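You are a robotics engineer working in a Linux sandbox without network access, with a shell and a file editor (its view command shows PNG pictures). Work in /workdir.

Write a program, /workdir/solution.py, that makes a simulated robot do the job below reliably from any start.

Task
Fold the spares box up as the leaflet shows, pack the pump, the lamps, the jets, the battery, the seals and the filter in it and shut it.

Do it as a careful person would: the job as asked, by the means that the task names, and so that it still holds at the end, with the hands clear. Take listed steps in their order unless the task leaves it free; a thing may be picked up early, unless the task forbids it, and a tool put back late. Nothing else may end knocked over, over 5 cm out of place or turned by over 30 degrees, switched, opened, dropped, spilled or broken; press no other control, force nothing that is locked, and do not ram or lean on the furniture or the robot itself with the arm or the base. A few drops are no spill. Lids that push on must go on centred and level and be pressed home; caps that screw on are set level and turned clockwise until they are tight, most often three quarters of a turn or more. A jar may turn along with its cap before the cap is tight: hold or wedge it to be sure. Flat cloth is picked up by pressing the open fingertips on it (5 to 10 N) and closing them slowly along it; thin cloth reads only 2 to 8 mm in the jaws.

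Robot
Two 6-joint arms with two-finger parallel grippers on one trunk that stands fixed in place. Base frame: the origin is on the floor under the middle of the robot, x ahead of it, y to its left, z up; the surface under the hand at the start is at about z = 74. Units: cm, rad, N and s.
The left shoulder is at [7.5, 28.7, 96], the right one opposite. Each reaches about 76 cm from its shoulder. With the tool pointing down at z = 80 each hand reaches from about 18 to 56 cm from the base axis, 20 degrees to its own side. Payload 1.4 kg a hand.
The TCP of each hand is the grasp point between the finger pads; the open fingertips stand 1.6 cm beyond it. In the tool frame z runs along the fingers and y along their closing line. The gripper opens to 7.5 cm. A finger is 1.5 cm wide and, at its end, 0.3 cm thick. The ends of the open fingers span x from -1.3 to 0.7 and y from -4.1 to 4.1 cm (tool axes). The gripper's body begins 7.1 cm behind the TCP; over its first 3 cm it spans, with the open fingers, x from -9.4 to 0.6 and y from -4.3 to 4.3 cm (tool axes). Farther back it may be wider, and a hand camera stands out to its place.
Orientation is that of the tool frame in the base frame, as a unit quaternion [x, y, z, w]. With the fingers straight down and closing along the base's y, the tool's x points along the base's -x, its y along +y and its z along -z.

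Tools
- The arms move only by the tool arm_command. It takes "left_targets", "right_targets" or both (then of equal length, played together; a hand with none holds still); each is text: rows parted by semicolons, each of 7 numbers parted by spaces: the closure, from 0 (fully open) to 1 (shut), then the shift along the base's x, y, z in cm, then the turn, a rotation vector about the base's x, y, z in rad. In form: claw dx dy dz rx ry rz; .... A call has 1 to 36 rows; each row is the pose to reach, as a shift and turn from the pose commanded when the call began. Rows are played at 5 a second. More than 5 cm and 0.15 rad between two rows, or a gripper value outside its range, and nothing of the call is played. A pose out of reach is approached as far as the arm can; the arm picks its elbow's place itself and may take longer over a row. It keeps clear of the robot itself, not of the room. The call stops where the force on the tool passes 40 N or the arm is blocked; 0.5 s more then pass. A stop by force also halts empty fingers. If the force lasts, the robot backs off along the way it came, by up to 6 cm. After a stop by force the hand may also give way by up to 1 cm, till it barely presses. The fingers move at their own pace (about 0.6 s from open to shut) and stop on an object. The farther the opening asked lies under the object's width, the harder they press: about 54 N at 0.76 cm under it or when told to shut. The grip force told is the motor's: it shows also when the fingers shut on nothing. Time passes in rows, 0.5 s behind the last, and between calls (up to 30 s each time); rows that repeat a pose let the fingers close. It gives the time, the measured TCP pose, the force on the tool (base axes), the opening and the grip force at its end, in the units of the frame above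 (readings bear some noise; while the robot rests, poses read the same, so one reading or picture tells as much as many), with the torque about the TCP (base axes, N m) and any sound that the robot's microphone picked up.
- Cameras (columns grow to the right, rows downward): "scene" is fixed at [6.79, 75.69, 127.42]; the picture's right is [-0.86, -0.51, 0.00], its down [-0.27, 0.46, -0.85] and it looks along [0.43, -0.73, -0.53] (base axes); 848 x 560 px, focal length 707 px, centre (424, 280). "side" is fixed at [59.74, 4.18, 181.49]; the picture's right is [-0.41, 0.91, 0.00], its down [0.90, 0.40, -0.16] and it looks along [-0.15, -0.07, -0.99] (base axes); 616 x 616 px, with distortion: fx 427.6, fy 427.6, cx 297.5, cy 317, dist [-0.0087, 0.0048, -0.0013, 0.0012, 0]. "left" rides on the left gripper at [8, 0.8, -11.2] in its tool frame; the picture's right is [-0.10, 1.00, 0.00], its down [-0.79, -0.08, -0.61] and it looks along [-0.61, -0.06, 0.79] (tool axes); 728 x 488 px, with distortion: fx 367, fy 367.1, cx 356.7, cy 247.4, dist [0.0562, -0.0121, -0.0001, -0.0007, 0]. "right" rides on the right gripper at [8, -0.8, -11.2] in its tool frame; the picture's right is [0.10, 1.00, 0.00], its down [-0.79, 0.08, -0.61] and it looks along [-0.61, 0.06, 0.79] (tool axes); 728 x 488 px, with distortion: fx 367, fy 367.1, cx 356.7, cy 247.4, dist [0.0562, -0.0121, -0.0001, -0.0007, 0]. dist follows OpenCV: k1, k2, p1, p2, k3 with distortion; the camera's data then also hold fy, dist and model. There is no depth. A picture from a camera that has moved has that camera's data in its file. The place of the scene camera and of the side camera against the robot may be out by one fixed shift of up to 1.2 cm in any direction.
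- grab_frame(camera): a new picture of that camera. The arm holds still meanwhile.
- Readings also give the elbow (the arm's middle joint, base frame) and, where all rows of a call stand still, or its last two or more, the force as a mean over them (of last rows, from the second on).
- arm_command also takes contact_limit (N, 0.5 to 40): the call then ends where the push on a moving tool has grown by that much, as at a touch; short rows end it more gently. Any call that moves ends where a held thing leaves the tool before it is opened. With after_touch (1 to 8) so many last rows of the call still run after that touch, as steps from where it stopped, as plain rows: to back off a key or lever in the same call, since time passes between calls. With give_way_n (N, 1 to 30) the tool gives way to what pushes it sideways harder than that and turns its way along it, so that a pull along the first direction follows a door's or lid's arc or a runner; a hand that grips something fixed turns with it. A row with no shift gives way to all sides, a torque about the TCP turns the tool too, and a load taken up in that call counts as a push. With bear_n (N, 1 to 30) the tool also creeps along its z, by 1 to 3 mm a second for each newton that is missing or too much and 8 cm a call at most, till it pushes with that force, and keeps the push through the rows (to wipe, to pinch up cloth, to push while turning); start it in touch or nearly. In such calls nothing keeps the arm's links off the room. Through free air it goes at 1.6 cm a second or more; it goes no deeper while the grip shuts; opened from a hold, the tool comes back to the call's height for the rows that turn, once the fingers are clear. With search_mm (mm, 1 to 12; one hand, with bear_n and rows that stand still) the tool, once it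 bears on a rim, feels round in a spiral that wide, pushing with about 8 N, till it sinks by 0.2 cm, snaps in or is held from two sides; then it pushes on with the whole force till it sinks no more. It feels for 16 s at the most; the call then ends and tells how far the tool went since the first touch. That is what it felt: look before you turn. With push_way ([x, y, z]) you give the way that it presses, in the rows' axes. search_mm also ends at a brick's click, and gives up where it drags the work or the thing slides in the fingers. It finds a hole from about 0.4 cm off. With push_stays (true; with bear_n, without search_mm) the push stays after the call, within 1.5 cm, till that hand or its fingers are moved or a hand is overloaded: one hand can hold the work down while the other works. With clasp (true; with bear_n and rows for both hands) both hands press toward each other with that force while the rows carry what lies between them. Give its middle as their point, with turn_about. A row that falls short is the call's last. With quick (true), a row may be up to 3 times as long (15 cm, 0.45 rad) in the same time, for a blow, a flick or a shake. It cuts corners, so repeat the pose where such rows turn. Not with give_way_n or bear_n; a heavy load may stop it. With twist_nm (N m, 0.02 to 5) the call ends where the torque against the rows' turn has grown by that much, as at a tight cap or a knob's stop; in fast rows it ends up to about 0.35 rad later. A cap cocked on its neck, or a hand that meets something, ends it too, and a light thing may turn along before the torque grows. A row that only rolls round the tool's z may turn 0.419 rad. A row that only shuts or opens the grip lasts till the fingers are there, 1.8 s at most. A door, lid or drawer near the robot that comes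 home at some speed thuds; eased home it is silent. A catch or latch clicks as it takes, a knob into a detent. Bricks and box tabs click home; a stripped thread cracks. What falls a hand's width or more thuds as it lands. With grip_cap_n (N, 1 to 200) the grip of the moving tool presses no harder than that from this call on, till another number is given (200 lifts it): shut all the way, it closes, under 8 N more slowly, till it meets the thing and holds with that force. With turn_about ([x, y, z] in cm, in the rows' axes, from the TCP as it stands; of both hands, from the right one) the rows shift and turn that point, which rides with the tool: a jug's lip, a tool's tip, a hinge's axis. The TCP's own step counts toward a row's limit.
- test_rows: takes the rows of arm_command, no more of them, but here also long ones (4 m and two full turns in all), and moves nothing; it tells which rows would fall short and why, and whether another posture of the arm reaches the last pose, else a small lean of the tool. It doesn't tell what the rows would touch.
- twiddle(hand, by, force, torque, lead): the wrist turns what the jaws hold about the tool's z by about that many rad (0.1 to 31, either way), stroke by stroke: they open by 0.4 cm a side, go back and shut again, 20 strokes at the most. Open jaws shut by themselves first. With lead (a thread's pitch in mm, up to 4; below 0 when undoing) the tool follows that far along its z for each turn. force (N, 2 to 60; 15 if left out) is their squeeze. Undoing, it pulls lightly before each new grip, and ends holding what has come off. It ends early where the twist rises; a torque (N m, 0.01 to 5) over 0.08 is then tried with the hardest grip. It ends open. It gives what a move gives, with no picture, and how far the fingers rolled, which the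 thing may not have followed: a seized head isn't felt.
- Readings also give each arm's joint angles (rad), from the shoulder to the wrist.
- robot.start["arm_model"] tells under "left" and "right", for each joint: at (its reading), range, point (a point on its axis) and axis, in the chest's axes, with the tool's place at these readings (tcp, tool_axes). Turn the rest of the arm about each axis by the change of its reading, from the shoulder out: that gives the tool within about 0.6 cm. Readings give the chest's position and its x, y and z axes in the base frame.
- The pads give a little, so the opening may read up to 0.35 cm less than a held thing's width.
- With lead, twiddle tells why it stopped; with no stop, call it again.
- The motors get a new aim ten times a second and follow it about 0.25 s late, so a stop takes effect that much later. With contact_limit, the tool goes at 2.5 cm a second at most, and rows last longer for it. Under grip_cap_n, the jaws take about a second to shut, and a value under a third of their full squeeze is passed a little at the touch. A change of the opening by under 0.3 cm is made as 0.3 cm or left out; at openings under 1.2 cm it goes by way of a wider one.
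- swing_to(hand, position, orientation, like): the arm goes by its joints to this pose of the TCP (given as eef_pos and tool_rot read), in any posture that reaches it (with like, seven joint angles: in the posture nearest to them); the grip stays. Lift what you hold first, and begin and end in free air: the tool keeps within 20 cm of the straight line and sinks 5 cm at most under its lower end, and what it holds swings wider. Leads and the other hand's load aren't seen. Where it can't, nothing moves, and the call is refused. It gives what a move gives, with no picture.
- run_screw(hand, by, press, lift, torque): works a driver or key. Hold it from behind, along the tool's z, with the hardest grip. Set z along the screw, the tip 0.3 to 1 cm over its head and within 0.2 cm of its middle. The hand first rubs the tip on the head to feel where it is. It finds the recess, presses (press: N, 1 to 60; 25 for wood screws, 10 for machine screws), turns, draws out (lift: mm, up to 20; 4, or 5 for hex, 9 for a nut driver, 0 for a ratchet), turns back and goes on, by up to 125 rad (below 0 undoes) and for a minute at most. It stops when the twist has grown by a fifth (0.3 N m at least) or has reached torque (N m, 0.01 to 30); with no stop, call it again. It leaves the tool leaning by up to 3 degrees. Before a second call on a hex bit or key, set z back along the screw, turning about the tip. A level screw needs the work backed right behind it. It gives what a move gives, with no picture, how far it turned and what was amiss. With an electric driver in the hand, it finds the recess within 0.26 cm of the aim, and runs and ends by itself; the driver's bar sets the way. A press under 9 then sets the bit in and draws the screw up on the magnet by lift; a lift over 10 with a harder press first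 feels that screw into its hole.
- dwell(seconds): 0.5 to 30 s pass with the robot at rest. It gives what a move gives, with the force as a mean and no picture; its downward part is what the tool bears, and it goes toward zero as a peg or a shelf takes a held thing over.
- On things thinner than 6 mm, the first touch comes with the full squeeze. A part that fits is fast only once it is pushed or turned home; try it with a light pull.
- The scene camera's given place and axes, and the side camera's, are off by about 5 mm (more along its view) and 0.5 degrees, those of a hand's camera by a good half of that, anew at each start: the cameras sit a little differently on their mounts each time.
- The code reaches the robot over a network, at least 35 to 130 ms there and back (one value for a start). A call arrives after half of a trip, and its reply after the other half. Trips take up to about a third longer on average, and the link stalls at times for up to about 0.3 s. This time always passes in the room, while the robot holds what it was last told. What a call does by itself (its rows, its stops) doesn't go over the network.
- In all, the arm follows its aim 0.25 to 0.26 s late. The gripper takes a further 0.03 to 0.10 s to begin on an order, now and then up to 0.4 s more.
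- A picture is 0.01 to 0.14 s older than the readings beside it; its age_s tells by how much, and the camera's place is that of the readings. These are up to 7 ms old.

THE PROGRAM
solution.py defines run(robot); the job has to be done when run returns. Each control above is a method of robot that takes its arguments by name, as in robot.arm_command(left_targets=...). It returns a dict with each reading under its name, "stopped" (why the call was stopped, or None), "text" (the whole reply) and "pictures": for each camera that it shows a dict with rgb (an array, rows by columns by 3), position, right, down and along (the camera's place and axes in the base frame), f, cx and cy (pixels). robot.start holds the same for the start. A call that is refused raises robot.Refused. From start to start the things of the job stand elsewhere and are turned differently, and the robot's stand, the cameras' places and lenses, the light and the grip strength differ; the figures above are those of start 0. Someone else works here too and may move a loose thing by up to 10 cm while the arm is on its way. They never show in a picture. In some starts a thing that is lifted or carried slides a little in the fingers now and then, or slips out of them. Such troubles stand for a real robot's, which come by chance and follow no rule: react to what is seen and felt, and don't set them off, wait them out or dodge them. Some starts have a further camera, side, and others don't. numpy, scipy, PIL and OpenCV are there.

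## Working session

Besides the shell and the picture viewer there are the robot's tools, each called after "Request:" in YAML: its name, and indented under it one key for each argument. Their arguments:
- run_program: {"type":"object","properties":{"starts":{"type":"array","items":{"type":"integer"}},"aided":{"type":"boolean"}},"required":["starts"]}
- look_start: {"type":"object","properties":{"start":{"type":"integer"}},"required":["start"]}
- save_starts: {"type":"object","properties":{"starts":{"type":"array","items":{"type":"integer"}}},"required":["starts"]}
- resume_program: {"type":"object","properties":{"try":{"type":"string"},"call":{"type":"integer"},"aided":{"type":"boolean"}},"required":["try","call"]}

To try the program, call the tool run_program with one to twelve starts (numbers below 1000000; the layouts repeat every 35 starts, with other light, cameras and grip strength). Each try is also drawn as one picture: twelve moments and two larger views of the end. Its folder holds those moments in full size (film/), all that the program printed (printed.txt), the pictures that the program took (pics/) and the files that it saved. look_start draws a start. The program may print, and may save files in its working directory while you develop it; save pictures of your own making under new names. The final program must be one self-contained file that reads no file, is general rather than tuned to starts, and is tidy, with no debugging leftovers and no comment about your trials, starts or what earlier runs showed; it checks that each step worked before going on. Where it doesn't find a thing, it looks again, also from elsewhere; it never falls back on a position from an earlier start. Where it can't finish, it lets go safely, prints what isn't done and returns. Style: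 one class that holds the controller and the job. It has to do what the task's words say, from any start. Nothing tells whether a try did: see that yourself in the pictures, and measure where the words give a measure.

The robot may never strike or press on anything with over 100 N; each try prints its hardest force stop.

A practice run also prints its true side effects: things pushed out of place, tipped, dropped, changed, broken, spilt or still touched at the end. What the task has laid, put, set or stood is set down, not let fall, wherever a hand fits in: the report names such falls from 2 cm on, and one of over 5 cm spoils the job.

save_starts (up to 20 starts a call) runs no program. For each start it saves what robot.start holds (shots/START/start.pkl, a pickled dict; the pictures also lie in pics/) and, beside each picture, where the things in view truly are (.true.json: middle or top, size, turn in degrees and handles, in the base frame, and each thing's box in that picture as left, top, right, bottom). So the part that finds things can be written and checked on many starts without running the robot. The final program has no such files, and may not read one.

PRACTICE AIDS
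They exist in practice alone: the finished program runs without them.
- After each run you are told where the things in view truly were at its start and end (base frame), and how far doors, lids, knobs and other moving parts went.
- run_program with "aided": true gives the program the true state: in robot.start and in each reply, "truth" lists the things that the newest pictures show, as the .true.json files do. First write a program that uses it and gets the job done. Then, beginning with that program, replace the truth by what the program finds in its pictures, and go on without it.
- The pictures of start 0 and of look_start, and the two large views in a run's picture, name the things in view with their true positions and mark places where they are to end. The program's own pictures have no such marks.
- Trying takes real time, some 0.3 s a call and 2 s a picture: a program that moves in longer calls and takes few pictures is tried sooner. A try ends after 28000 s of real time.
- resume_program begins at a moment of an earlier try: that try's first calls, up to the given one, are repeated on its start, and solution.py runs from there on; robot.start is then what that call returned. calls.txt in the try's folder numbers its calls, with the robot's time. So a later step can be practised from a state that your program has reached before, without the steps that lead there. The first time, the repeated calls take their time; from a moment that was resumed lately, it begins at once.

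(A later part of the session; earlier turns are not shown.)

```bash
cd /workdir && cat src/e_fold.py
```

```text
    # ---------------------------------------------------------------- folding

    def hinge(self, name, along):
        """A crease's frame: x leads out over the flat panel, y along the crease, z off the parent."""
        parent, point, axis, _ = PANELS[name]
        axis, up = np.array([*axis, 0.0]), np.array([0, 0, 1.0])
        origin = np.array([*point, CARD / 2]) + along * abs(axis)
        return panel_frames(self.box, self.folds)[parent] @ pose(origin, np.c_[np.cross(up, axis), -axis, up])

    def hold(self, hand, spot, force):
        """Pin the blank to the table with the shut fingers."""
        point = apply(self.box, (*spot, CARD))
        target = pose(point, rot("z", self.bearing(hand, point)) @ rot("y", -25) @ DOWN, TIP + (0.6, 0, 0.1))
        self.travel(hand, shifted(target, (0, 0, 1.5)), 0.97)
        self.move(hand, shifted(target, (0, 0, -0.4)), (target, (0, 0, -force)), step=1.2)

    def let_go(self, hand):
        self.move(hand, self.aim(hand), self.above(hand, self.aim(hand), 12))

    def choose_grip(self, hand, stance, first, last, lean_cost):
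        """The grip across a crease with which the hand gets farthest from first toward last, and how far."""
        best = (-np.inf, None, None)
        for lean in (0, 12, 24, 35, 43):
            for flip in (1, -1):
                grip = rot("z", 90 * flip) @ rot("y", -lean) @ DOWN
                if last - lean_cost * lean > best[0] and self.reaches(hand, stance(grip, first)):
                    for angle in np.arange(last, max(first, best[0] + lean_cost * lean), -2):
                        if all(self.reaches(hand, stance(grip, a)) for a in (angle, (first + angle) / 2)):
                            best = (angle - lean_cost * lean, grip, angle)
                            break
        if best[1] is None:
            raise Unfinished(f"the {hand} hand can't reach the crease")
        return best[1:]

    def straddle(self, hinge, grip, foot, roll, width, press=0.0, lift=0.0):
        """The pose and push of a hand whose inner fingertip stands on a flap's parent, foot from the crease."""
        inward = np.array([0, -np.sign(grip[0, 1]) * width / 2, 0])
        target = hinge @ pose((-foot, 0, CARD / 2), rot("y", -roll) @ grip, TIP + inward)
        arm, down = target[:3, :3] @ inward, -hinge[:3, 2]
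        return target, np.r_[(press - lift) * down, np.cross(arm, (press + lift) * down)]

    def land(self, hand, target, force, width, clearance):
        """Set the fingertips down; tells how much higher than expected they meet the work."""
        self.travel(hand, shifted(target, (0, 0, clearance)), 1 - width / OPENING)
        self.move(hand, shifted(target, (0, 0, -0.5)), (target, force), step=1.2)
        return np.array([0, 0, np.clip(gap(self.real(hand), target)[2], -0.5, 0.5)])

    def pry(self, hand, hinge, edge):
        """Raise a low flap: squeeze it between its crease and its free edge, and roll the hand."""
        def at(*stance):
            return self.straddle(hinge, grip, 0, *stance)

        wide, span = edge[0] + 0.9, edge[0] - 0.25
        grip, roll = self.choose_grip(hand, lambda grip, a: self.straddle(hinge, grip, 0, a, span)[0], -3.3, 46, 0.6)
        say('pry', roll, np.degrees(np.arccos(-grip[2,2])))
        self.land(hand, *at(-3.3, wide, 18, -6), wide, 2 + edge[2])
        self.move(hand, 1, at(-3.3, span, 18, -6), step=1, grip_cap_n=14)
        self.rest(0.6)
        self.tell(hand, 'bite')
        span = self.width(hand)
        if span > edge[0] - 1.2 and not self.move(hand, at(0, span, 22), at(5, span, 25, 3), at(roll, span, 23, 3), step=1):
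            self.rest(2.5)
        self.tell(hand, 'rolled')
        self.move(hand, 1 - wide / OPENING, at(roll / 2, wide, 6), at(0, wide)[0], self.above(hand, at(0, wide)[0], 7))

    def crease(self, hand, hinge, edge, top):
        """Fold a half raised flap over to top: the inner fingertip stands on the parent while the fingers close."""
        def at(*stance):
            return self.straddle(hinge, grip, foot, *stance)

        foot = min(5.2, 6.9 - edge[0])
        span = foot + max(edge[0], 0.3)
        wide = min(OPENING, span + 1.2)
        grip, roll = self.choose_grip(hand, lambda grip, a: self.straddle(hinge, grip, foot, a, 5)[0], 0, 38, 0.6)
        self.land(hand, *at(0, wide, 12), wide, 1.5 + edge[2])
        last = foot * np.sin(np.radians(top)) / np.sin(np.radians(top - roll))
        say('crease', roll, np.degrees(np.arccos(-grip[2,2])), foot, last)
        path = [1 - span / OPENING, at(0, span, 16)]
        for share in np.linspace(0, 1, 11)[1:]:
            width = span + share * (last - span)
            path += [1 - width / OPENING, at(roll * share ** 0.7, width, 16 - 3 * share, -6 * share)]
        self.move(hand, *path, step=1.0, grip_cap_n=200)
        self.rest(SETTING)
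        self.tell(hand, 'top')
        self.move(hand, 1 - (foot + 1.2) / OPENING, at(roll / 2, foot + 1.2, 6), at(0, foot + 1.2)[0], self.above(hand, at(0, foot + 1.2)[0], 8))

    def gripping(self, hinge, grip, angle, reach):
        """The pose of a hand that pinches a flap from its free edge, the fingertips so far from the crease."""
        return hinge @ pose((0, 0, 0), rot("y", 90 - angle)) @ pose((0, 0, reach), grip, TIP)

    def bend(self, hand, hinge, angle, top, reach=2.5):
        """Pinch a raised flap, swing it over to top, and hold it there while the crease sets."""
        grip, top = self.choose_grip(hand, lambda grip, a: self.gripping(hinge, grip, a, reach), 90, top, 0.05)
        say('bend', top, np.degrees(np.arccos(-grip[2,2])))
        upright = self.gripping(hinge, grip, 90, reach)
        astride = shifted(upright, hinge[:3, 0] * 3.3 * np.cos(np.radians(angle)))
        arc = [self.gripping(hinge, grip, a, reach) for a in np.linspace(90, top, 5)]
        self.travel(hand, self.above(hand, astride, 4.5), 0.2, astride)
        self.move(hand, 1, upright, 1, grip_cap_n=200)
        if 0.08 < self.width(hand) < 0.6:
            self.move(hand, *[(target, (0, 0, -3)) for target in arc[1:]])
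            self.rest(SETTING)
            self.tell(hand, 'top'); say('   roll short', np.degrees(gap(arc[-1], self.real(hand))[3:] @ hinge[:3, :3]))
        self.move(hand, *arc[-2::-1], 0.3, upright, upright, self.above(hand, upright, 5.5))

    def raise_flap(self, hand, name, along, wanted, top):
        """Work a flap until it stands at the wanted angle by itself."""
        for _ in range(7):
            self.look(hand)
            angle, hinge = self.folds[name], self.hinge(name, along)
            if angle >= wanted:
                return
            if angle < 33:
                self.pry(hand, hinge, self.edge(name, hinge, along))
            else:
                self.crease(hand, hinge, self.edge(name, hinge, along), top)
        raise Unfinished(f"the {name} doesn't stay up")

    def tilt(self, hand, top):
        """Pitch the box by a side, so that the table bends the flat front wall up."""
        crease = self.hinge("front", 0)
        swings = [crease @ pose((0, 0, 0), rot("y", a)) @ inverse(crease) for a in np.linspace(0, top, 5)]
        grips = [self.gripping(self.hinge(("side", side), -4), rot("z", 90 * flip) @ rot("y", -lean) @ DOWN, 90, 2.3)
                 for lean in (0, 12) for side in (-1, 1) for flip in (1, -1)]
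        upright = next(grip for grip in grips if all(self.reaches(hand, swing @ grip) for swing in swings))
        arc = [swing @ upright for swing in swings]
        self.travel(hand, self.above(hand, upright, 4.5), 0.3, upright)
        self.move(hand, 1, grip_cap_n=200)
        self.move(hand, *[(target, (0, 0, -2)) for target in arc[1:]], step=2)
        self.rest(SETTING)
        self.move(hand, *arc[-2::-1], step=2)
        self.move(hand, 0.3, upright, upright, self.above(hand, upright, 5.5))

    def ear_grip(self, name, flip, angle):
        """The pose of a hand that pinches an ear from above."""
        end, side = (-1 if name[0] == "front ear" else 1), name[1]
        swing = pose((side * 10.15, end * 7.83, 0), rot("z", end * side * angle))
        return self.box @ swing @ pose((0, end * (4.5 if flip * end < 0 else 3.8), 3.2), rot("z", 90 * flip) @ DOWN, TIP)

    def swing_ear(self, hand, name, top):
        """Pinch an ear and swing it toward top, as far as the wrist goes."""
        angle, plans = self.folds[name], []
        for flip in (1, -1):
            for first in angle + np.array([0, 15, 30]):
                angles = [a for a in np.linspace(first, top, 13)]
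                fine = np.cumprod([self.reaches(hand, self.ear_grip(name, flip, a)) for a in angles])
                if fine[1]:
                    plans.append((angles[fine.sum() - 1] - 0.1 * first, flip, angles[:fine.sum()]))
        _, flip, angles = max(plans)
        say('ear plan', flip, angles[0], angles[-1])
        arc = [self.ear_grip(name, flip, a) for a in angles]
        side = panel_frames(self.box, self.folds)[name]
        astride = shifted(arc[0], (apply(side, (name[1] * 14.2, (-1 if name[0] == "front ear" else 1) * 11.8, 0.15)) - apply(arc[0], TIP)) * (1, 1, 0))
        self.travel(hand, self.above(hand, astride, 4), 0.3, astride)
        self.move(hand, 1, arc[0], 1, grip_cap_n=200)
        self.tell(hand, 'pinch')
        self.move(hand, *arc[1:])
        self.rest(SETTING)
        self.tell(hand, 'top')
        back = [self.ear_grip(name, flip, a) for a in np.linspace(angles[-1], max(angles[0], SET * (angles[-1] - 8)), 5)]
        self.move(hand, *back[1:], 0.5, back[-1], back[-1], self.above(hand, back[-1], 5))

    def carry(self, hand, name, grip, goal):
        """Slide the box to goal by a wall that stands."""
        upright = self.gripping(self.hinge(name, -4), grip, 90, 2.3)
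        self.travel(hand, self.above(hand, upright, 4.5), 0.3, upright)
        self.move(hand, 1, grip_cap_n=200)
        there = goal @ inverse(self.box) @ upright
        self.move(hand, there, step=2)
        self.move(hand, 0.3, there, there, self.above(hand, there, 5.5))
        self.box = goal

    def edge(self, name, hinge, along):
        """Where the middle of a flap's free edge is in a crease's frame."""
        _, point, axis, outline = PANELS[name]
        outward = np.array([-axis[1], axis[0]])
        length = ((np.array(outline) - point) @ outward).max()
        place = (*(point + length * outward + along * np.abs(axis)), CARD / 2)
        return apply(inverse(hinge) @ panel_frames(self.box, self.folds)[name], place)

    def rolling(self, grip, front, bend, width, tilt, force, reach=3.7, slant=0.0):
        """The pose and push of a hand whose inner fingertip bears on the inner wall's outer face."""
        folds = {**self.folds, "front": front, "top": bend, "inner": bend}
        frame, hinge = panel_frames(self.box, folds)["inner"], self.hinge("front", 0)
        inward = np.array([0, -np.sign(grip[0, 1]) * (width / 2 + 0.15), 0])
        turn = hinge[:3, :3] @ rot("y", tilt) @ grip
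        push = force * spin(np.radians(slant) * hinge[:3, 1]) @ frame[:3, 2]
        return (pose(apply(frame, (0, -14.15 - reach, -0.15)), turn, TIP + inward), np.r_[push, np.cross(turn @ inward, push)])

    def roll_front(self, hand):
        hinge = self.hinge("front", 0)
        grip = rot("z", 90) @ DOWN
        grip = grip if self.reaches(hand, hinge @ pose((9, 0, 3), grip, TIP)) else rot("z", -90) @ DOWN
        front, bend = self.folds["front"], (self.folds["top"] + self.folds["inner"]) / 2
        edge = self.edge("inner", hinge, 0)
        total = front + 2 * bend
        tilt = np.interp(total, (30, 90), (40, 22))
        under = hinge @ pose((edge[0] + 0.3, 0, max(0.5, edge[2] - 1.8)), rot("y", tilt) @ grip, TIP)
        outside = shifted(under, 1.5 * hinge[:3, 0])
        self.travel(hand, self.above(hand, outside, 3), 0.98, outside, under)
        self.tell(hand, 'under!')
        path = []
        for share in np.linspace(0, 1, 7)[1:]:
            f, b = front + share * (75 - front), bend + share * max(0, 25 - bend)
            total = f + 2 * b
            path.append(self.rolling(grip, f, b, 0.1, np.interp(total, (30, 90), (40, 22)), 3.5, slant=-np.interp(total, (20, 70), (35, 0))))
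        for e in path:
            self.move(hand, e, step=1.5); self.tell(hand, 'up!')
        path = []
        for share in np.linspace(0, 1, 5)[1:]:
            path += [1 - 6.5 * share / OPENING, self.rolling(grip, 75 + 15 * share, b + 5 * share, 6.5 * share, 22, 4)]
        self.move(hand, *path, step=1.5); self.tell(hand, 'open!')
        for bend in (40, 48, 56):
            self.move(hand, self.rolling(grip, 90, bend, 6.5, 22, 6), step=1.5); self.tell(hand, 'down!')
        self.ck('down')
        for bend, tilt in ((57, 20), (63, 17), (70, 12), (77, 8), (84, 3), (90, 0)):
            target = self.rolling(grip, 90, bend, 0, tilt, 0)[0]
            width = max(0.9, (8.3 + apply(inverse(self.box) @ target, TIP)[1] - 0.15) / np.cos(np.radians(tilt)))
            target, push = self.rolling(grip, 90, bend, width, tilt, 6)
            self.move(hand, 1 - width / OPENING, (target, (0, 0, min(-2, push[2]))), step=1.5, grip_cap_n=30); self.tell(hand, 'close!')
        self.move(hand, 0.95, (target, (0, 0, -6)), 0.95); self.tell(hand, 'shut!')
        self.move(hand, 0.6, target, target, self.above(hand, target, 8))
```

```bash
cd /workdir && for n in 14 13 15 16 17 27 28 32 34; do echo "#### x$n"; cat exp/x$n.py; done
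```

```text
#### x14
class Exp(Dev):
    def exp(s):
        h='right';s.look(h)
        for side in (1,-1):
            s.raise_flap(h,('side',side),-4,84.5,152)
            s.ck('side%d'%side)
            s.hold('left',(0,18),12)
            N=('front ear',side)
            s.swing_ear(h,N,152);s.look(h)
            s.let_go('left');s.move('left',pose((28,44,96),DOWN))
            if side>0:
                s.carry(h,('side',1),rot('z',90)@DOWN,pose((38.5,-1,74),rot("z",-4)))
        s.ck('ear2')
        s.tilt(h,36);s.look(h)
        s.ck('tilted')
#### x13
class Exp(Dev):
    def roll_front(self, hand):
        hinge = self.hinge("front", 0)
        grip = rot("z", 90) @ DOWN
        grip = grip if self.reaches(hand, hinge @ pose((9, 0, 3), grip, TIP)) else rot("z", -90) @ DOWN
        front, bend = self.folds["front"], (self.folds["top"] + self.folds["inner"]) / 2
        edge = self.edge("inner", hinge, 0)
        total = front + 2 * bend
        tilt = np.interp(total, (30, 90), (40, 22))
        under = hinge @ pose((edge[0] - 0.3, 0, max(0.5, edge[2] - 2.0)), rot("y", tilt) @ grip, TIP)
        outside = self.shifted(under, 2 * hinge[:3, 0])
        self.travel(hand, self.above(hand, outside, 3), 0.98, outside, height=14)
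        self.hold('left',(-3,5),18);self.tell('left','held')
        self.move(hand, 0.98, under, grip_cap_n=200)
        self.tell(hand, 'under!')
        self.ck('under')
        path = []
        for share in np.linspace(0, 1, 7)[1:]:
            f, b = front + share * (75 - front), bend + share * max(0, 25 - bend)
            total = f + 2 * b
            path.append(self.rolling(grip, f, b, 0.1, np.interp(total, (30, 90), (40, 22)), 2.5, slant=-np.interp(total, (20, 70), (35, 0))))
        for e in path:
            self.move(hand, e, step=1.5); self.tell(hand, 'up!')
        path = []
        for share in np.linspace(0, 1, 5)[1:]:
            path += [1 - 6.5 * share / OPENING, self.rolling(grip, 75 + 15 * share, b + 5 * share, 6.5 * share, 22, 3)]
        self.move(hand, *path, step=1.5); self.tell(hand, 'open!')
        for bend in (40, 48, 56):
            self.move(hand, self.rolling(grip, 90, bend, 6.5, 22, 4), step=1.5); self.tell(hand, 'down!')
        self.ck('down')
        for bend, tilt in ((57, 20), (63, 17), (70, 12), (77, 8), (84, 3), (90, 0)):
            target = self.rolling(grip, 90, bend, 0, tilt, 0)[0]
            width = max(0.9, (8.3 + apply(inverse(self.box) @ target, TIP)[1] - 0.15) / np.cos(np.radians(tilt)))
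            target, push = self.rolling(grip, 90, bend, width, tilt, 5)
            self.move(hand, 1 - width / OPENING, (target, (0, 0, min(-2, push[2]))), step=1.5, grip_cap_n=30); self.tell(hand, 'close!')
        self.move(hand, 0.95, (target, (0, 0, -6)), 0.95); self.tell(hand, 'shut!')
        self.move(hand, 0.6, target, target, self.above(hand, target, 8))
    def exp(s):
        h='right'
        s.move('left',pose((30,30,92),DOWN))
        s.roll_front(h);s.sync(h);s.tell(h,'free')
        s.let_go('left');s.sync('scene');s.ck('front')
#### x15
class Exp(Dev):
    def exp(s):
        h='right';self=s;hand=h
        grip = rot("z", 90) @ DOWN
        hinge = self.hinge("front", 0)
        grip = grip if self.reaches(hand, hinge @ pose((9, 0, 3), grip, TIP)) else rot("z", -90) @ DOWN
        def at(width,y,z,tilt,F=0):
            out=np.array([0, -np.sign(grip[0, 1]) * width / 2, 0])
            T=pose(apply(self.box,(0,y,z)),hinge[:3,:3]@rot('y',tilt)@grip,TIP+out)
            return [1-width/OPENING,(T,(0,0,-F))]
        for w,y,z,t,F in ((5.3,-3.7,4.8,15,9),(5.0,-3.8,3.8,8,11),(4.5,-4.1,2.8,3,11),(4.0,-4.5,1.8,0,9),(3.9,-4.6,1.0,0,5),(3.9,-4.6,1.0,0,0)):
            s.move(h,*at(w,y,z,t,F),step=1.5,grip_cap_n=200);s.tell(h,'w%.1f!'%w)
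        s.ck('low')
        for w in (3,2.2,1.6,1.0,0.3):
            s.move(h,*at(w,-8.3+w/2+max(w,1)/2,1.0,0,0),step=1.5);s.tell(h,'w%.1f!'%w)
        s.ck('pinched')
        s.move(h,*at(0.3,-7.65,0.3,0,15),step=1.5,grip_cap_n=9);s.tell(h,'press!')
        s.move(h,0.7);s.tell(h,'open!')
        s.move(h,s.above(h,s.aim(h),8));s.look(h)
#### x16
class Exp(Dev):
    def exp(s):
        h='right';s.look(h)
        R=s.box[:3,:3]@rot('z',0)@DOWN
        for x in (0,):
            T=pose(apply(s.box,(x,-7.7,5.7)),R,TIP)
            s.travel(h,shifted(T,(0,0,2)),0.97)
            s.move(h,T,step=1);s.tell(h,'on!')
            for F in (4,8,12,18):
                s.move(h,(T,(0,0,-F)),step=1);s.tell(h,'F%d!'%F);say(s.reading['text'][-300:] if F==18 else '')
            s.rest(4)
            s.move(h,T,shifted(T,(0,0,6)));s.look(h)
        s.let_go('left');s.sync('scene')
#### x17
class Exp(Dev):
    def exp(s):
        h='right';s.look(h);s.take_stock('left');say([k for k in s.reading][19:])
        s.move('left',pose((28,44,96),DOWN))
        up=s.box@pose((0,-7.8,3.0),DOWN@rot('z',0),TIP)
        s.travel(h,s.above(h,up,4.5),0.4,up);s.move(h,1,grip_cap_n=30)
        goal=pose((36.5,2,74),rot('z',-5));there=goal@inverse(s.box)@up
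        s.move(h,there,step=2);s.move(h,0.4,there,there,s.above(h,there,5.5));s.look(h)
        for side in (1,-1):
            T=s.box@pose((-7.5*side,-8.0,5.62),rot('z',75)@rot('y',-25)@DOWN,TIP+(0.6,0,0.1))
            s.travel(h,shifted(T,(0,0,1.5)),0.97,height=9)
            s.move(h,shifted(T,(0,0,-.3)),(T,(0,0,-14)),step=1.2);s.tell(h,'hold')
            s.swing_ear('left',('back ear',side),154);s.look('left')
            s.move('left',pose((32,26,92),DOWN))
            s.move(h,T,shifted(T,(0,0,3)))
        s.move(h,pose((28,-30,94),DOWN))
        s.ck('ears')
        h='left'
        for side in (1,-1):
            s.raise_flap(h,('wing',side),22.5,86,160);s.ck('wing%d'%side)
        s.raise_flap(h,'flap',0,80,160);s.ck('flap')
#### x27
class Exp(Dev):
    def lifting(s,back,lid,flap,grip,force=0):
        folds={**s.folds,'back':back,'lid':lid}
        keep=s.folds;s.folds=folds;hinge=s.hinge('flap',0);s.folds=keep
        return s.gripping(hinge,grip,flap,1.5),force*hinge[:3,2]
    def exp(s):
        h='left';s.take_stock(h);s.take_stock('right');s.move(h,pose((34,34,96),DOWN))
        up=s.box@pose((0,-7.8,3.2),DOWN,TIP)
        s.travel('right',s.above('right',up,4.5),0.5,up);s.move('right',1,grip_cap_n=40)
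        goal=pose((39,4,74),rot('z',-5));there=goal@inverse(s.box)@up
        s.move('right',there,step=2);s.move('right',0.5,there,there,s.above('right',there,5.5));s.look('right')
        T=s.box@pose((0,-7.75,5.62),rot('x',45)@DOWN,TIP+(0,-0.3,0.1))
        s.travel('right',shifted(T,(0,0,1.0)),0.97,height=9);s.settle('right',shifted(T,(0,0,1.0)))
        s.move('right',shifted(T,(0,0,-.3)),(T,s.box[:3,:3]@(0,2,-14)),step=1.2);s.tell('right','hold!')
        s.ck('held')
        hinge=s.hinge('flap',0);edge=s.edge('flap',hinge,0)
        best=None
        for lean in (0,12,24):
            for flip in (1,-1):
                grip=rot('z',90*flip)@rot('y',-lean)@DOWN
                ok=[s.reaches(h,s.lifting(b,0,f,grip)[0]) for b,f in ((0,90),(0,106),(20,85),(40,70),(50,65),(60,62),(70,62),(80,62))]
                say(lean,flip,ok)
                if best is None or sum(ok)>best[0]+0.5:best=(sum(ok),grip)
        grip=best[1]
        at=lambda *a:s.straddle(hinge,grip,0,*a)
        wide=edge[0]+0.9
        s.land(h,*at(0,wide,14,-4),wide,2+edge[2])
        path=[]
        for w in np.linspace(wide,0.3,7)[1:]: path+=[1-w/OPENING,at(0,w,14,-4)]
        s.move(h,*path,1,at(0,0.3,8),step=1,grip_cap_n=30);s.rest(.6);s.tell(h,'pinch!')
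        s.move(h,at(16,0.3,6),step=1.5);s.rest(SETTING);s.tell(h,'top')
        s.ck('pinched')
#### x28
class Exp(Dev):
    def lifting(s,back,lid,flap,grip,force=0):
        folds={**s.folds,'back':back,'lid':lid}
        keep=s.folds;s.folds=folds;hinge=s.hinge('flap',0);s.folds=keep
        return s.gripping(hinge,grip,flap,0.5),force*hinge[:3,2]
    def nudging(s,back,lid,force=2.0):
        frame=panel_frames(s.box,{**s.folds,'back':back,'lid':lid})['lid']
        total=back+lid;lean=np.interp(total,(40,120),(45,58))
        up=s.box[:3,:3]@rot('x',max(lean,total))[:,1]
        R=s.box[:3,:3]@rot('x',lean-90)@rot('z',90)@DOWN
        return pose(apply(frame,(0,28.85,0))-2.5*up,R,TIP+(0.65,0,0)),force*frame[:3,2]
    def exp(s):
        h='left';grip=rot('z',-90)@rot('y',-24)@DOWN
        arc=[s.lifting(b,0,f,grip,F) for b,f,F in ((0,100,0),(10,92,.5),(20,85,1),(30,77,1.2),(40,70,1.3),(50,65,1.4),(60,62,1.5),(70,62,1.5))]
        s.move(h,*arc[:5],step=2.5);s.tell(h,'up!');s.move(h,*arc[5:],step=2.5);s.rest(3);s.pic('scene');s.tell(h,'top')
        s.move(h,arc[6],arc[5],arc[4][0],s.lifting(30,0,62,grip)[0],step=2.5);s.tell(h,'down!')
        T=s.lifting(28,0,62,grip)[0]
        s.move(h,0.5,T,T,T@pose((0,0,-6)),step=2.5);s.sync(h,'scene');s.tell(h,'free')
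        s.ck('lifted')
        b,l=s.folds['back'],s.folds['lid']
        T=s.nudging(b,l)[0];out=shifted(T,s.box[:3,:3]@(0,4.5,-0.5))
        s.travel(h,s.above(h,out,10),0.3,height=22);s.move(h,out);s.move(h,T,step=1.5);s.tell(h,'under!')
        s.move(h,*[s.nudging(b,l) for b,l in ((30,6),(45,10),(60,10),(75,10),(88,10),(90,22),(90,35),(90,50))],step=2.5);s.pic('scene');s.tell(h,'l50!')
        s.ck('half')
#### x32
class Exp(Dev):
    def nudging(s,back,lid,u,width,normal=0.0,along=0.0,centre=None,slack=0.0):
        frame=panel_frames(s.box,{**s.folds,'back':back,'lid':lid})['lid']
        total=back+lid;lean=min(45,180-total+slack)
        up=s.box[:3,:3]@rot('x',max(57,total))[:,1]
        R=s.box[:3,:3]@rot('x',-lean)@DOWN
        corner=np.array([0,-width/2-np.interp(total,(120,135),(0.3,0.15)),0.1])
        place=apply(frame,(0,28.85,0))-(15.4-u)*up
        if slack: place=place-7.6*np.radians(slack)*frame[:3,2]
        T=pose(place,R,TIP+corner);F=normal*frame[:3,2]+along*frame[:3,1]
        at=place if centre is None else apply(frame,(0,13.46+centre,0))
        return [1-width/OPENING,(T,np.r_[F,np.cross(at-apply(T,TIP),F)])]
    def tucking(s,back,lid,flap,normal=0.0,along=0.0,off=0.0):
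        frame=panel_frames(s.box,{**s.folds,'back':back,'lid':lid,'flap':flap})['flap']
        R=s.box[:3,:3]@rot('x',42)@DOWN
        corner=np.array([0,np.interp(back+lid+flap,(215,240),(-0.2,0.4)),0.1])
        return pose(apply(frame,(0,28.76+3.2,-off)),R,TIP+corner),normal*frame[:3,2]+along*frame[:3,1]
    def exp(s):
        h='left';r='right'
        s.sync(h)
        b,l=s.folds['back'],0
        T=s.nudging(b,l,12.8,0.2)[1][0];out=shifted(T,s.box[:3,:3]@(0,4.5,-0.5))
        path=sum([s.nudging(*a) for a in ((32,5,12.8,0.2,1.5),(45,8,12.8,2,1.5),(60,8,12.8,4,1.6),(75,8,11.5,6,1.8,-1),(88,8,9,7.3,2,-1),(90,20,9,7.3,2.5),(90,32,9,7.3,2.7),(90,45,9,7.3,3),(90,52,9,7.3,10,-3,2.2))],[])
        say(s.reaches(h,out),[s.reaches(h,p[0]) for p in path[1::2]])
        s.travel(h,s.above(h,out,10),0.97,height=22);s.move(h,out);s.move(h,T,step=1.5);s.tell(h,'under!')
        s.move(h,*path[:10],step=2.5);s.pic('scene');s.tell(h,'slid');say(apply(inverse(s.box)@path[9][0],TIP))
        s.move(h,*path[10:16],step=1.5);s.pic('scene');s.tell(h,'l45');say(apply(inverse(s.box)@path[15][0],TIP))
        s.move(h,*path[16:],step=1);s.pic('scene');s.tell(h,'l52');say(apply(inverse(s.box)@path[-1][0],TIP))
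        s.ck('half')
        T=s.aim(r);s.move(r,T,shifted(T,s.box[:3,:3]@(0,-5,2)),step=2)
        s.move(h,*s.nudging(90,64,9,7.3,12,-3,2),step=1);s.sync('scene',r);s.tell(h,'l64');say(np.degrees(turn_of(s.real(h)@inverse(s.box@pose((0,0,0),DOWN)))))
        s.ck('ready')
        b,l,f=s.folds['back'],s.folds['lid'],s.folds['flap']
        s.move(r,shifted(s.tucking(b,l,f,off=2)[0],s.box[:3,:3]@(0,-3,0)),s.tucking(b,l,f,off=2)[0],step=2);s.settle(r,s.tucking(b,l,f,off=2)[0])
        s.move(r,s.tucking(b,l,f)[0],step=1);s.tell(r,'touch!')
        for b,l,f,Ft in ((89,65,70,0),(88,67,80,-1),(87,69,90,-.8),(86,71,105,0),(86,76,103,.5),(86,80,99,1)):
            Fn=0.63*(f-59)/3.2
            R=s.tucking(b,l,f,Fn,Ft)
            s.move_both({h:s.nudging(b,l,9,7.3,12,-3+0.5*Fn,1.5,2),r:[R]},step=1);s.pic('scene');s.tell(r,'f%d!'%f);say('   want',apply(inverse(s.box)@R[0],TIP));s.tell(h)
        s.ck('in')
#### x34
class Exp(Dev):
    def nudging(s,back,lid,u,width,normal=0.0,along=0.0,centre=None,slack=0.0):
        frame=panel_frames(s.box,{**s.folds,'back':back,'lid':lid})['lid']
        total=back+lid;lean=min(45,180-total+slack)
        up=s.box[:3,:3]@rot('x',max(57,total))[:,1]
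        R=s.box[:3,:3]@rot('x',-lean)@DOWN
        corner=np.array([0,-width/2-np.interp(total,(120,135),(0.3,0.15)),0.1])
        place=apply(frame,(0,28.85,0))-(15.4-u)*up
        if slack: place=place-7.6*np.radians(slack)*frame[:3,2]
        T=pose(place,R,TIP+corner);F=normal*frame[:3,2]+along*frame[:3,1]
        at=place if centre is None else apply(frame,(0,13.46+centre,0))
        return [1-width/OPENING,(T,np.r_[F,np.cross(at-apply(T,TIP),F)])]
    def tucking(s,back,lid,flap,normal=0.0,along=0.0,off=0.0):
        frame=panel_frames(s.box,{**s.folds,'back':back,'lid':lid,'flap':flap})['flap']
        R=s.box[:3,:3]@rot('x',42)@DOWN
        corner=np.array([0,np.interp(back+lid+flap,(215,240),(-0.2,0.4)),0.1])
        return pose(apply(frame,(0,28.76+3.5,-off)),R,TIP+corner),normal*frame[:3,2]+along*frame[:3,1]
    def exp(s):
        h='left';r='right'
        b,l,f=s.folds['back'],s.folds['lid'],s.folds['flap']
        s.move(h,*s.nudging(90,64,9,7.3,7,-1,2),step=1)
        s.move(r,shifted(s.tucking(b,l,f,off=2)[0],s.box[:3,:3]@(0,-3,0)),s.tucking(b,l,f,off=2)[0],step=2);s.settle(r,s.tucking(b,l,f,off=2)[0])
        s.move(r,s.tucking(b,l,f)[0],step=1);s.tell(r,'touch!')
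        for b,l,f,N in ((90,64,72,5),(90,65,88,5),(90,67,106,6),(90,72,106,7),(90,77,104,8),(89,80,100,8)):
            Fn=0.3*(f-59)/3.5
            R=s.tucking(b,l,f,Fn,0.6)
            s.move_both({h:s.nudging(b,l,9,7.3,N,0.3*Fn,1.5,3),r:[R]},step=1);s.pic('scene');s.tell(r,'f%d!'%f);say('   want',apply(inverse(s.box)@R[0],TIP));s.tell(h)
        s.ck('in')
        T=shifted(R[0],s.box[:3,:3]@(0,-1.2,0.6))
        s.move_both({h:s.nudging(90,82,9,7.3,10,0,4),r:[T,shifted(T,s.box[:3,:3]@(0,-4,4))]},step=1);s.pic('scene');s.tell(r,'off!')
        s.move(h,*s.nudging(90,90,9,7.3,16,0,8),step=1);s.pic('scene');s.tell(h,'down!')
        s.rest(5)
        T=s.nudging(90,90,9,7.3)[1][0]
        s.move(h,T,shifted(T,(0,0,8)),step=1.5);s.pic('scene');s.look(h)
        s.ck('shut')
        for k in range(3): s.rest(20);s.pic('scene');s.look(h)
```

```bash
cd /workdir && ls start0/pics runs/074* runs/074*/film tmp | head -120; cat tools/off.py tools/truth.py tools/log.sh tools/lg.sh; cat runs/074*/dbg.txt | cut -c1-220
```

```text
runs/074_start10:
calls.txt
ck_end.pkl
ck_in.pkl
ck_shut.pkl
dbg.txt
film
film.png
pics
printed.txt
shots.pkl
solution.py
stiff.pkl

runs/074_start10/film:
00_805s.png
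01_811s.png
02_813s.png
03_815s.png
04_816s.png
05_817s.png
06_820s.png
07_821s.png
08_830s.png
09_871s.png
10_892s.png
11_892s.png

start0/pics:
000_left.json
000_left.png
000_right.json
000_right.png
000_scene.json
000_scene.png
000_side.json
000_side.png

tmp:
a.png
b.png
blk.py
cs.pkl
ff.py
ff2.py
m.png
m1.png
m2.png
r1.py
r2.py
t.py
tr.py
tr2.py
tr3.py
"""offline access to the library"""
import glob,pickle,numpy as np
np.set_printoptions(precision=2,suppress=True,linewidth=200)
exec(''.join(open(f).read() for f in sorted(glob.glob('/workdir/src/[a-h]_*.py'))))
class Fake:
    def __init__(s,n): s.start=pickle.load(open(f'/workdir/shots/{n}/start.pkl','rb'))
def job(n=10): return SparesBoxJob(Fake(n))
import json,glob
def truth(n):
    T={}
    for f in glob.glob(f'/workdir/shots/{n}/pics/*.true.json'):
        for t in json.load(open(f))['things']: T[t['name']]=t
    return T
if __name__=='__main__':
    names=set()
    for n in range(35):
        T=truth(n);b=T['spares box'];names|=set(T)
        print(n,'box',*[round(v) for v in b['centre'][:2]],round(b['yaw']),'|',' '.join(f"{k[:2]}({T[k]['centre'][0]:.0f},{T[k]['centre'][1]:.0f},{T[k]['yaw']%180:.0f})" if k in T else k[:2]+'?' for k in ('pump','lamps','jets','battery','seals','filter')))
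    print([n for n in names if 'spares' not in n])
#!/bin/bash
R=$(ls -d runs/*|tail -1); [ -n "$1" ] && R=$(ls -d runs/$1*)
echo $R; grep -v "^ *[~^]*$" $R/dbg.txt | sed -E 's/[A-Za-z+-]+\?=-?[0-9]+ ?//g; s/ +/ /g' | cut -c1-${2:-170}; date
#!/bin/bash
# short log: no lag, and no angles of the names given in $2 (regex)
tools/log.sh "$1" 400 | sed -E "s/lag \[[^]]*\] //; s/ (${2:-none})=-?[0-9]+//g" | cut -c1-${3:-150}
479 t=810.4 touch! r at [ 0.15 -8.69 11.05] lag [-0.15  0.15 -0.22] F [-1.22 -1.01  0.  ] w 0.31 g 0.0 | lid=63 top=85 flap=58 bk=90 fr=90 in=94 B+?=90 B-?=90 W-=92 W+=88 S+=89 S-=89 | ([39.2, 3.6, 74.1], -5.0, 0) 
482 t=811.4 f72! r at [ 0.05 -8.54  9.62] lag [-0.05  0.29  0.16] F [-0.19 -1.32  1.5 ] w 0.31 g 0.4 | lid=65 top=85 flap=63 bk=90 fr=90 in=94 B+?=90 B-?=90 W-=92 W+=88 S+=89 S-=89 | ([39.2, 3.6, 74.1], -5.0, 0) 
   want [ 0.   -8.26  9.79]
482 t=811.4  l at [0.04 3.58 8.26] lag [-0.04  0.1  -0.12] F [0.45 1.84 3.2 ] w 7.28 g 0.1 | lid=65 top=85 flap=63 bk=90 fr=90 in=94 B+?=90 B-?=90 W-=92 W+=88 S+=89 S-=89 | ([39.2, 3.6, 74.1], -5.0, 0) 
485 t=812.6 f88! r at [ 0.03 -7.87  8.69] lag [-0.03  0.07 -0.01] F [ 0.05 -1.8   0.6 ] w 0.31 g 0.1 | lid=66 top=85 flap=79 bk=90 fr=90 in=94 B+?=90 B-?=90 W-=92 W+=88 S+=89 S-=89 | ([39.2, 3.6, 74.1], -5.0, 0) 
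   want [ 0.   -7.8   8.68]
485 t=812.6  l at [-0.01  3.56  8.2 ] lag [ 0.01  0.08 -0.14] F [-0.84  0.43  1.6 ] w 7.28 g 0.4 | lid=66 top=85 flap=79 bk=90 fr=90 in=94 B+?=90 B-?=90 W-=92 W+=88 S+=89 S-=89 | ([39.2, 3.6, 74.1], -5.0, 0) 
488 t=813.6 f106! r at [ 0.03 -6.7   8.16] lag [-0.03 -0.17 -0.37] F [-0.76 -2.87  1.6 ] w 0.31 g 0.1 | lid=66 top=85 flap=100 bk=90 fr=90 in=94 B+?=90 B-?=90 W-=92 W+=88 S+=89 S-=89 | ([39.2, 3.6, 74.1], -5.0, 0) 
   want [ 0.   -6.87  7.79]
488 t=813.6  l at [0.   3.41 8.15] lag [-0.01  0.14 -0.25] F [-0.58  2.16  2.9 ] w 7.28 g 0.4 | lid=66 top=85 flap=100 bk=90 fr=90 in=94 B+?=90 B-?=90 W-=92 W+=88 S+=89 S-=89 | ([39.2, 3.6, 74.1], -5.0, 0) 
491 t=814.8 f106! r at [ 0.05 -6.64  6.9 ] lag [-0.05 -0.4  -0.4 ] F [ 0.16 -1.89  0.6 ] w 0.31 g 0.1 | lid=68 top=85 flap=105 bk=90 fr=90 in=94 B+?=90 B-?=90 W-=92 W+=88 S+=89 S-=89 | ([39.2, 3.6, 74.1], -5.0, 0) 
   want [ 0.   -7.04  6.5 ]
491 t=814.8  l at [-0.05  3.25  7.77] lag [ 0.05  0.1  -0.28] F [-2.04  2.84  3.  ] w 7.28 g 0.6 | lid=68 top=85 flap=105 bk=90 fr=90 in=94 B+?=90 B-?=90 W-=92 W+=88 S+=89 S-=89 | ([39.2, 3.6, 74.1], -5.0, 0) 
494 t=816.4 f104! r at [ 0.09 -6.6   5.77] lag [-0.09 -0.61 -0.56] F [ 0.49 -2.27  1.2 ] w 0.18 g 0.0 | lid=73 top=85 flap=106 bk=90 fr=90 in=94 B+?=90 B-?=90 W-=92 W+=88 S+=89 S-=89 | ([39.2, 3.6, 74.1], -5.0, 0) 
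   want [ 0.   -7.21  5.21]
494 t=816.4  l at [0.02 3.11 7.38] lag [-0.03  0.08 -0.32] F [-0.57  3.16  4.7 ] w 7.28 g 0.5 | lid=73 top=85 flap=106 bk=90 fr=90 in=94 B+?=90 B-?=90 W-=92 W+=88 S+=89 S-=89 | ([39.2, 3.6, 74.1], -5.0, 0) 
497 t=817.3 f100! r at [ 0.12 -6.65  5.78] lag [-0.12 -0.7  -1.09] F [-1.42 -2.23  1.7 ] w 0.16 g 0.0 | lid=74 top=85 flap=106 bk=90 fr=90 in=94 B+?=90 B-?=90 W-=92 W+=88 S+=89 S-=89 | ([39.2, 3.6, 74.1], -5.0, 0) 
   want [-0.   -7.35  4.69]
497 t=817.3  l at [0.01 3.04 7.31] lag [-0.01  0.2  -0.43] F [1.27 2.82 5.2 ] w 7.28 g 0.3 | lid=74 top=85 flap=106 bk=90 fr=90 in=94 B+?=90 B-?=90 W-=92 W+=88 S+=89 S-=89 | ([39.2, 3.6, 74.1], -5.0, 0) 
== checkpoint in call 497 t 817.3
500 t=819.8 off! r at [ -0.08 -12.57   8.98] lag [0.08 0.02 0.31] F [ 0.36  0.53 -1.7 ] w 0.21 g 0.0 | lid=85 top=85 flap=92 bk=87 fr=90 in=94 B+?=90 B-?=90 W-=91 W+=88 S+=89 S-?=89 | ([39.2, 3.5, 74.1], -5.0, 0) 
503 t=821.3 down! l at [0.06 3.4  5.73] lag [-0.2  -0.35 -0.04] F [-1.24 -1.91 13.2 ] w 7.25 g 0.1 | lid=94 top=85 flap=86 bk=88 fr=90 in=94 B+?=90 B-?=90 W-=91 W+=88 S+?=89 S-=90 | ([39.2, 3.5, 74.1], -5.0, 0) 
507 t=829.8 look l at [-0.13  3.22 13.87] lag [ 0.12 -0.26 -0.16] F [-0.97 -0.38  0.  ] w 7.28 g 0.0 | lid=94 top=85 flap=86 bk=88 fr=90 in=94 B+?=90 B-?=90 W-=91 W+=88 S+?=89 S-=90 | ([39.2, 3.6, 74.1], -5.0, 0) 
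== checkpoint shut call 507 t 829.8
510 t=850.5 look l at [-0.08  3.25 13.94] lag [ 0.08 -0.29 -0.23] F [-0.52  0.26  0.4 ] w 7.28 g 0.0 | lid=94 top=85 flap=86 bk=88 fr=90 in=94 B+?=90 B-?=90 W-=91 W+=88 S+?=89 S-=90 | ([39.2, 3.6, 74.1], -5.0, 0) 
513 t=871.1 look l at [-0.07  3.24 14.02] lag [ 0.07 -0.28 -0.31] F [0.  0.  0.4] w 7.28 g 0.1 | lid=94 top=85 flap=86 bk=88 fr=90 in=94 B+?=90 B-?=90 W-=91 W+=88 S+?=89 S-=90 | ([39.2, 3.6, 74.1], -5.0, 0) 
516 t=891.8 look l at [-0.06  3.24 14.1 ] lag [ 0.06 -0.28 -0.39] F [-0.05 -0.61  0.  ] w 7.28 g 0.0 | lid=94 top=85 flap=86 bk=88 fr=90 in=94 B+?=90 B-?=90 W-=91 W+=88 S+?=89 S-=90 | ([39.2, 3.6, 74.1], -5.0, 0) 
== checkpoint end call 516 t 891.8
```

View /workdir/start0/pics/000_scene.png

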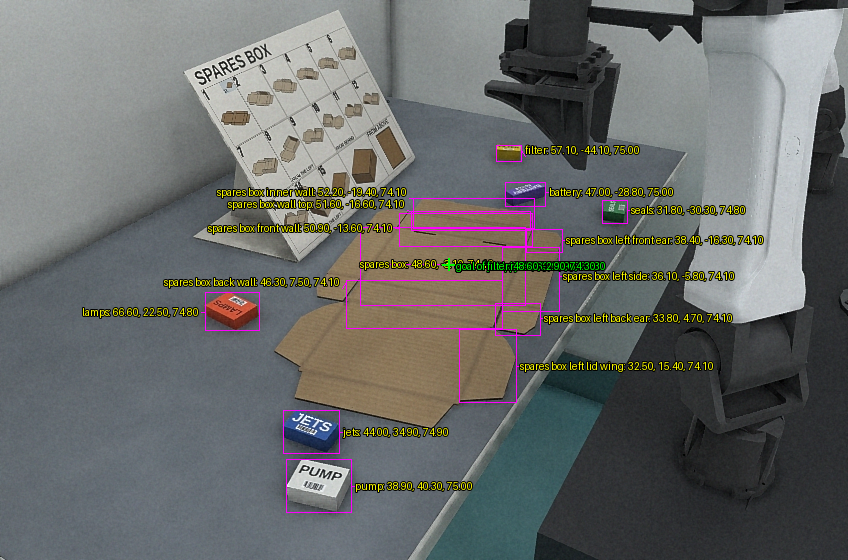

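```bash
cd /workdir && for r in 043 044 045; do tools/lg.sh $r none 140 | head -45; done; grep -l "x14\|tilted" runs/0[34]*/dbg.txt
```

```text
runs/043_start10
209 t=341.2 close! r at [ 0.11 -6.22 4.25] F [-2.3 -1.3 6.1] w 4.21 g 2.2 | top=91 in=12 fr=86 F+=93 F-=93 S-=90 B-=-4 | ([39.4, -0.3, 74.1]
211 t=342.0 close! r at [ 0.17 -6.23 4. ] F [-1.81 -1.16 3.9 ] w 3.82 g 0.7 | top=96 in=11 fr=89 F+=92 F-=92 S-=91 B-=-4 | ([39.4, -0.3, 74.
213 t=343.0 w3.0! r at [ 0.19 -6.47 4.37] F [-0.58 0.95 3.1 ] w 3.07 g 3.5 | top=97 in=14 fr=90 F+=91 F-=92 S-=91 B-=-4 | ([39.4, -0.3, 74.1
215 t=344.1 w2.4! r at [ 0.15 -6.71 4.4 ] F [-1.57 -0.43 2. ] w 2.5 g 7.5 | top=98 in=21 fr=90 F+=90 F-=91 S-=91 B-=-4 | ([39.4, -0.3, 74.1]
217 t=344.9 w1.9! r at [ 0.25 -7.07 4.41] F [-1.19 -2.61 1.3 ] w 1.77 g 12.6 | top=98 in=40 fr=90 F+=90 F-=91 S-=91 B-=-4 | ([39.4, -0.3, 74
219 t=346.2 w1.5! r at [ 0.19 -7.09 4.44] F [-0.85 0.53 1. ] w 1.64 g 10.6 | top=98 in=43 fr=90 F+=90 F-=90 S-=91 B-=-4 | ([39.4, -0.3, 74.1
221 t=347.6 w1.1! r at [ 0.2 -7.33 4.45] F [-0.56 -0.45 1.7 ] w 1.27 g 14.3 | top=98 in=60 fr=90 F+=90 F-=90 S-=91 B-=-4 | ([39.4, -0.3, 74.
223 t=348.4 w0.5! r at [ 0.29 -7.32 4.49] F [-0.14 -0.71 2. ] w 1.22 g 51.9 | top=97 in=62 fr=90 F+=90 F-=90 S-=91 B-=-4 | ([39.4, -0.3, 74.
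225 t=349.6 w0.5! r at [ 0.4 -7.45 4.37] F [-0.3 -0.03 13.2 ] w 1.22 g 52.6 | top=97 in=62 fr=89 F+=90 F-=90 S-=91 B-=-4 | ([39.4, -0.3, 74.
227 t=350.9 open! r at [ 0.4 -7.18 3.34] F [-0.42 1.47 3.3 ] w 2.24 g 0.9 | top=96 in=54 fr=89 F+=90 F-=90 S-=90 B-=-4 | ([39.4, -0.3, 74.1]
229 t=352.1 look r at [-0.05 -7.71 11.67] F [ 2.29 1.4 -1.1 ] w 2.21 g 0.0 | top=56 in=32 fr=51 F+=87 F-=87 S-=86 B-=-4 | ([39.4, -0.3, 74.1
== checkpoint end call 229 t 352.1
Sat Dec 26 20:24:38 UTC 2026
runs/044_start10
209 t=341.4 w5.3! r at [ 0.1 -6.9 4.21] F [ 0.98 -2.13 7.9 ] w 5.25 g 0.1 | top=92 in=16 fr=84 F+=89 F-=89 S-=90 B-=-4 | ([39.4, -0.3, 74.1]
211 t=342.4 w5.0! r at [ 0.09 -6.57 2.94] F [1.35 1.82 3.9 ] w 4.99 g 0.7 | top=90 in=39 fr=87 F+=89 F-=90 S-=90 B-=-4 | ([39.4, -0.3, 74.1]
213 t=343.7 w4.5! r at [ 0.08 -6.16 1.32] F [0.09 1.31 2.4 ] w 4.5 g 1.6 | top=96 in=43 fr=88 F+=90 F-=90 S-=90 B-=-4 | ([39.4, -0.3, 74.1],
215 t=344.8 w4.0! r at [ 0.06 -6.16 0.86] F [-1.26 0.7 2.5 ] w 4.03 g 2.2 | top=97 in=46 fr=88 F+=90 F-=90 S-=90 B-=-4 | ([39.4, -0.3, 74.1]
217 t=345.8 w3.9! r at [ 0.15 -6.18 0.79] F [1.05 1.79 1.6 ] w 3.87 g 2.3 | top=96 in=49 fr=88 F+=90 F-=90 S-=90 B-=-4 | ([39.4, -0.3, 74.1]
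219 t=346.8 w3.9! r at [ 0.09 -6.13 0.86] F [-0.44 1.67 -1.7 ] w 3.87 g 2.7 | top=96 in=48 fr=88 F+=90 F-=90 S-=90 B-=-4 | ([39.4, -0.3, 74.
== checkpoint low call 219 t 346.8
 ! stopped 220 stopped in row 1 (right hand): the held thing left the tool; the commanded pose is now the measured one
221 t=348.2 w3.0! r at [ 0.16 -6.48 0.85] F [-0.12 0.19 -0.5 ] w 2.94 g 2.8 | top=97 in=61 fr=89 F+=90 F-=90 S-=90 B-=-4 | ([39.4, -0.3, 74.
 ! stopped 222 stopped in row 1 (right hand): the held thing left the tool; the commanded pose is now the measured one
223 t=349.3 w2.2! r at [ 0.16 -6.78 1. ] F [-0.03 0.4 0.6 ] w 2.13 g 12.3 | top=83 in=83 fr=89 bk=1 F+=90 F-=90 S-=90 B-=-4 | ([39.4, -0.1, 
225 t=350.1 w1.6! r at [ 0.18 -6.89 1.05] F [1.38 1.52 0.3 ] w 1.77 g 13.9 | top=76 in=93 fr=89 bk=1 F+=90 F-=90 S-=89 B-=-4 | ([39.4, 0.0, 
 ! stopped 226 stopped in row 1 (right hand): the held thing left the tool; the commanded pose is now the measured one
227 t=351.2 w1.0! r at [-0.04 -7.41 0.95] F [ 0.9 0.08 -1.5 ] w 1.22 g 4.9 | top=76 in=103 fr=90 F+=90 F-=90 S-=89 B-=-4 | ([39.3, -0.3, 74.
229 t=352.0 w0.3! r at [-0.01 -7.57 0.91] F [ 0.51 1.15 -0.9 ] w 0.86 g 40.2 | top=80 in=101 fr=90 F+=90 F-=90 S-=89 B-=-4 | ([39.3, -0.3, 7
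== checkpoint pinched call 229 t 352.0
231 t=353.4 press! r at [ 0.01 -7.62 0.65] F [-0.46 -0.44 16.7 ] w 0.86 g 39.8 | top=80 in=101 fr=90 bk=-1 F+=90 F-=90 S-=89 B-=-4 | ([39.3,
233 t=354.7 open! r at [-0. -7.8 0.21] F [-0.28 -0.22 14.7 ] w 2.26 g 0.0 | top=80 in=99 fr=90 F+=90 F-=90 S-=89 B-=-4 | ([39.3, -0.3, 74.1]
235 t=356.1 look r at [ 0.24 -7.45 7.75] F [ 0.81 -0.03 -1.6 ] w 2.26 g 0.1 | top=80 in=99 fr=90 F+=90 F-=90 S-=89 B-=-4 | ([39.0, -0.6, 74.
== checkpoint end call 235 t 356.1
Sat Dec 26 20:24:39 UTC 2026
runs/045_start10
236 t=356.1 look r at [ 0.24 -7.45 7.75] F [ 0.81 -0.03 -1.6 ] w 2.26 g 0.1 | top=80 in=99 fr=90 F+=90 S-=89 F-=90 B-=-4 | ([39.0, -0.6, 74.
239 t=358.8 on! r at [ 0.15 -7.65 5.91] F [ 0.51 1.15 -1.2 ] w 0.21 g 0.0 | top=80 in=99 fr=90 F+=90 S-=89 F-=90 B-=-4 | ([39.0, -0.6, 74.1]
 ! 240 heard: click, click
241 t=359.8 F4! r at [ 0.05 -7.71 5.72] F [-0.72 -0.96 4.6 ] w 0.21 g 0.6 | top=81 in=98 fr=90 F+=90 S-=89 F-=90 B-=-4 | ([39.0, -0.6, 74.1]
243 t=360.8 F8! r at [ 0.16 -7.73 5.69] F [ 1.01 1.09 10.3 ] w 0.21 g 0.1 | top=81 in=98 fr=90 F+=90 S-=89 F-=90 B-=-4 | ([39.0, -0.6, 74.1]
245 t=361.9 F12! r at [ 0.07 -7.71 5.56] F [ 0.52 0.95 12.8 ] w 0.21 g 0.1 | top=82 in=97 fr=90 F+=90 S-=89 F-=90 B-=-4 | ([39.0, -0.6, 74.1
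247 t=362.9 F18! r at [ 0.16 -7.84 5.48] F [ 0.27 1.53 16.2 ] w 0.21 g 0.1 | top=85 in=94 fr=90 F+=90 S-=89 F-=90 B-=-4 | ([39.0, -0.6, 74.1
: [0.506, 0.731, 0.0, 1.515, 0.906, 1.546, 0.616]
right_elbow: [23.1, -20.49, 115.7]
right joints allow a turn about the tool's z of: [1.396, -1.047]
chest position: [-0.03, -0.0, 96.0]
chest axes: [[1.0, 0.0, 0.0002], [0.0, 1.0, -0.0001], [-0.0002, 0.0001, 1.0]]
stops so far: 2, the hardest at 40 N
250 t=369.5 look r at [-0.25 -7.72 11.55] F [ 0.45 0.64 -0.6 ] w 0.21 g 0.0 | top=86 in=93 fr=90 F+=90 S-=89 F-=90 B-=-4 | ([39.0, -0.6, 74.
== checkpoint end call 252 t 371.9
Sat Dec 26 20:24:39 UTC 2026
runs/041_start10/dbg.txt
```

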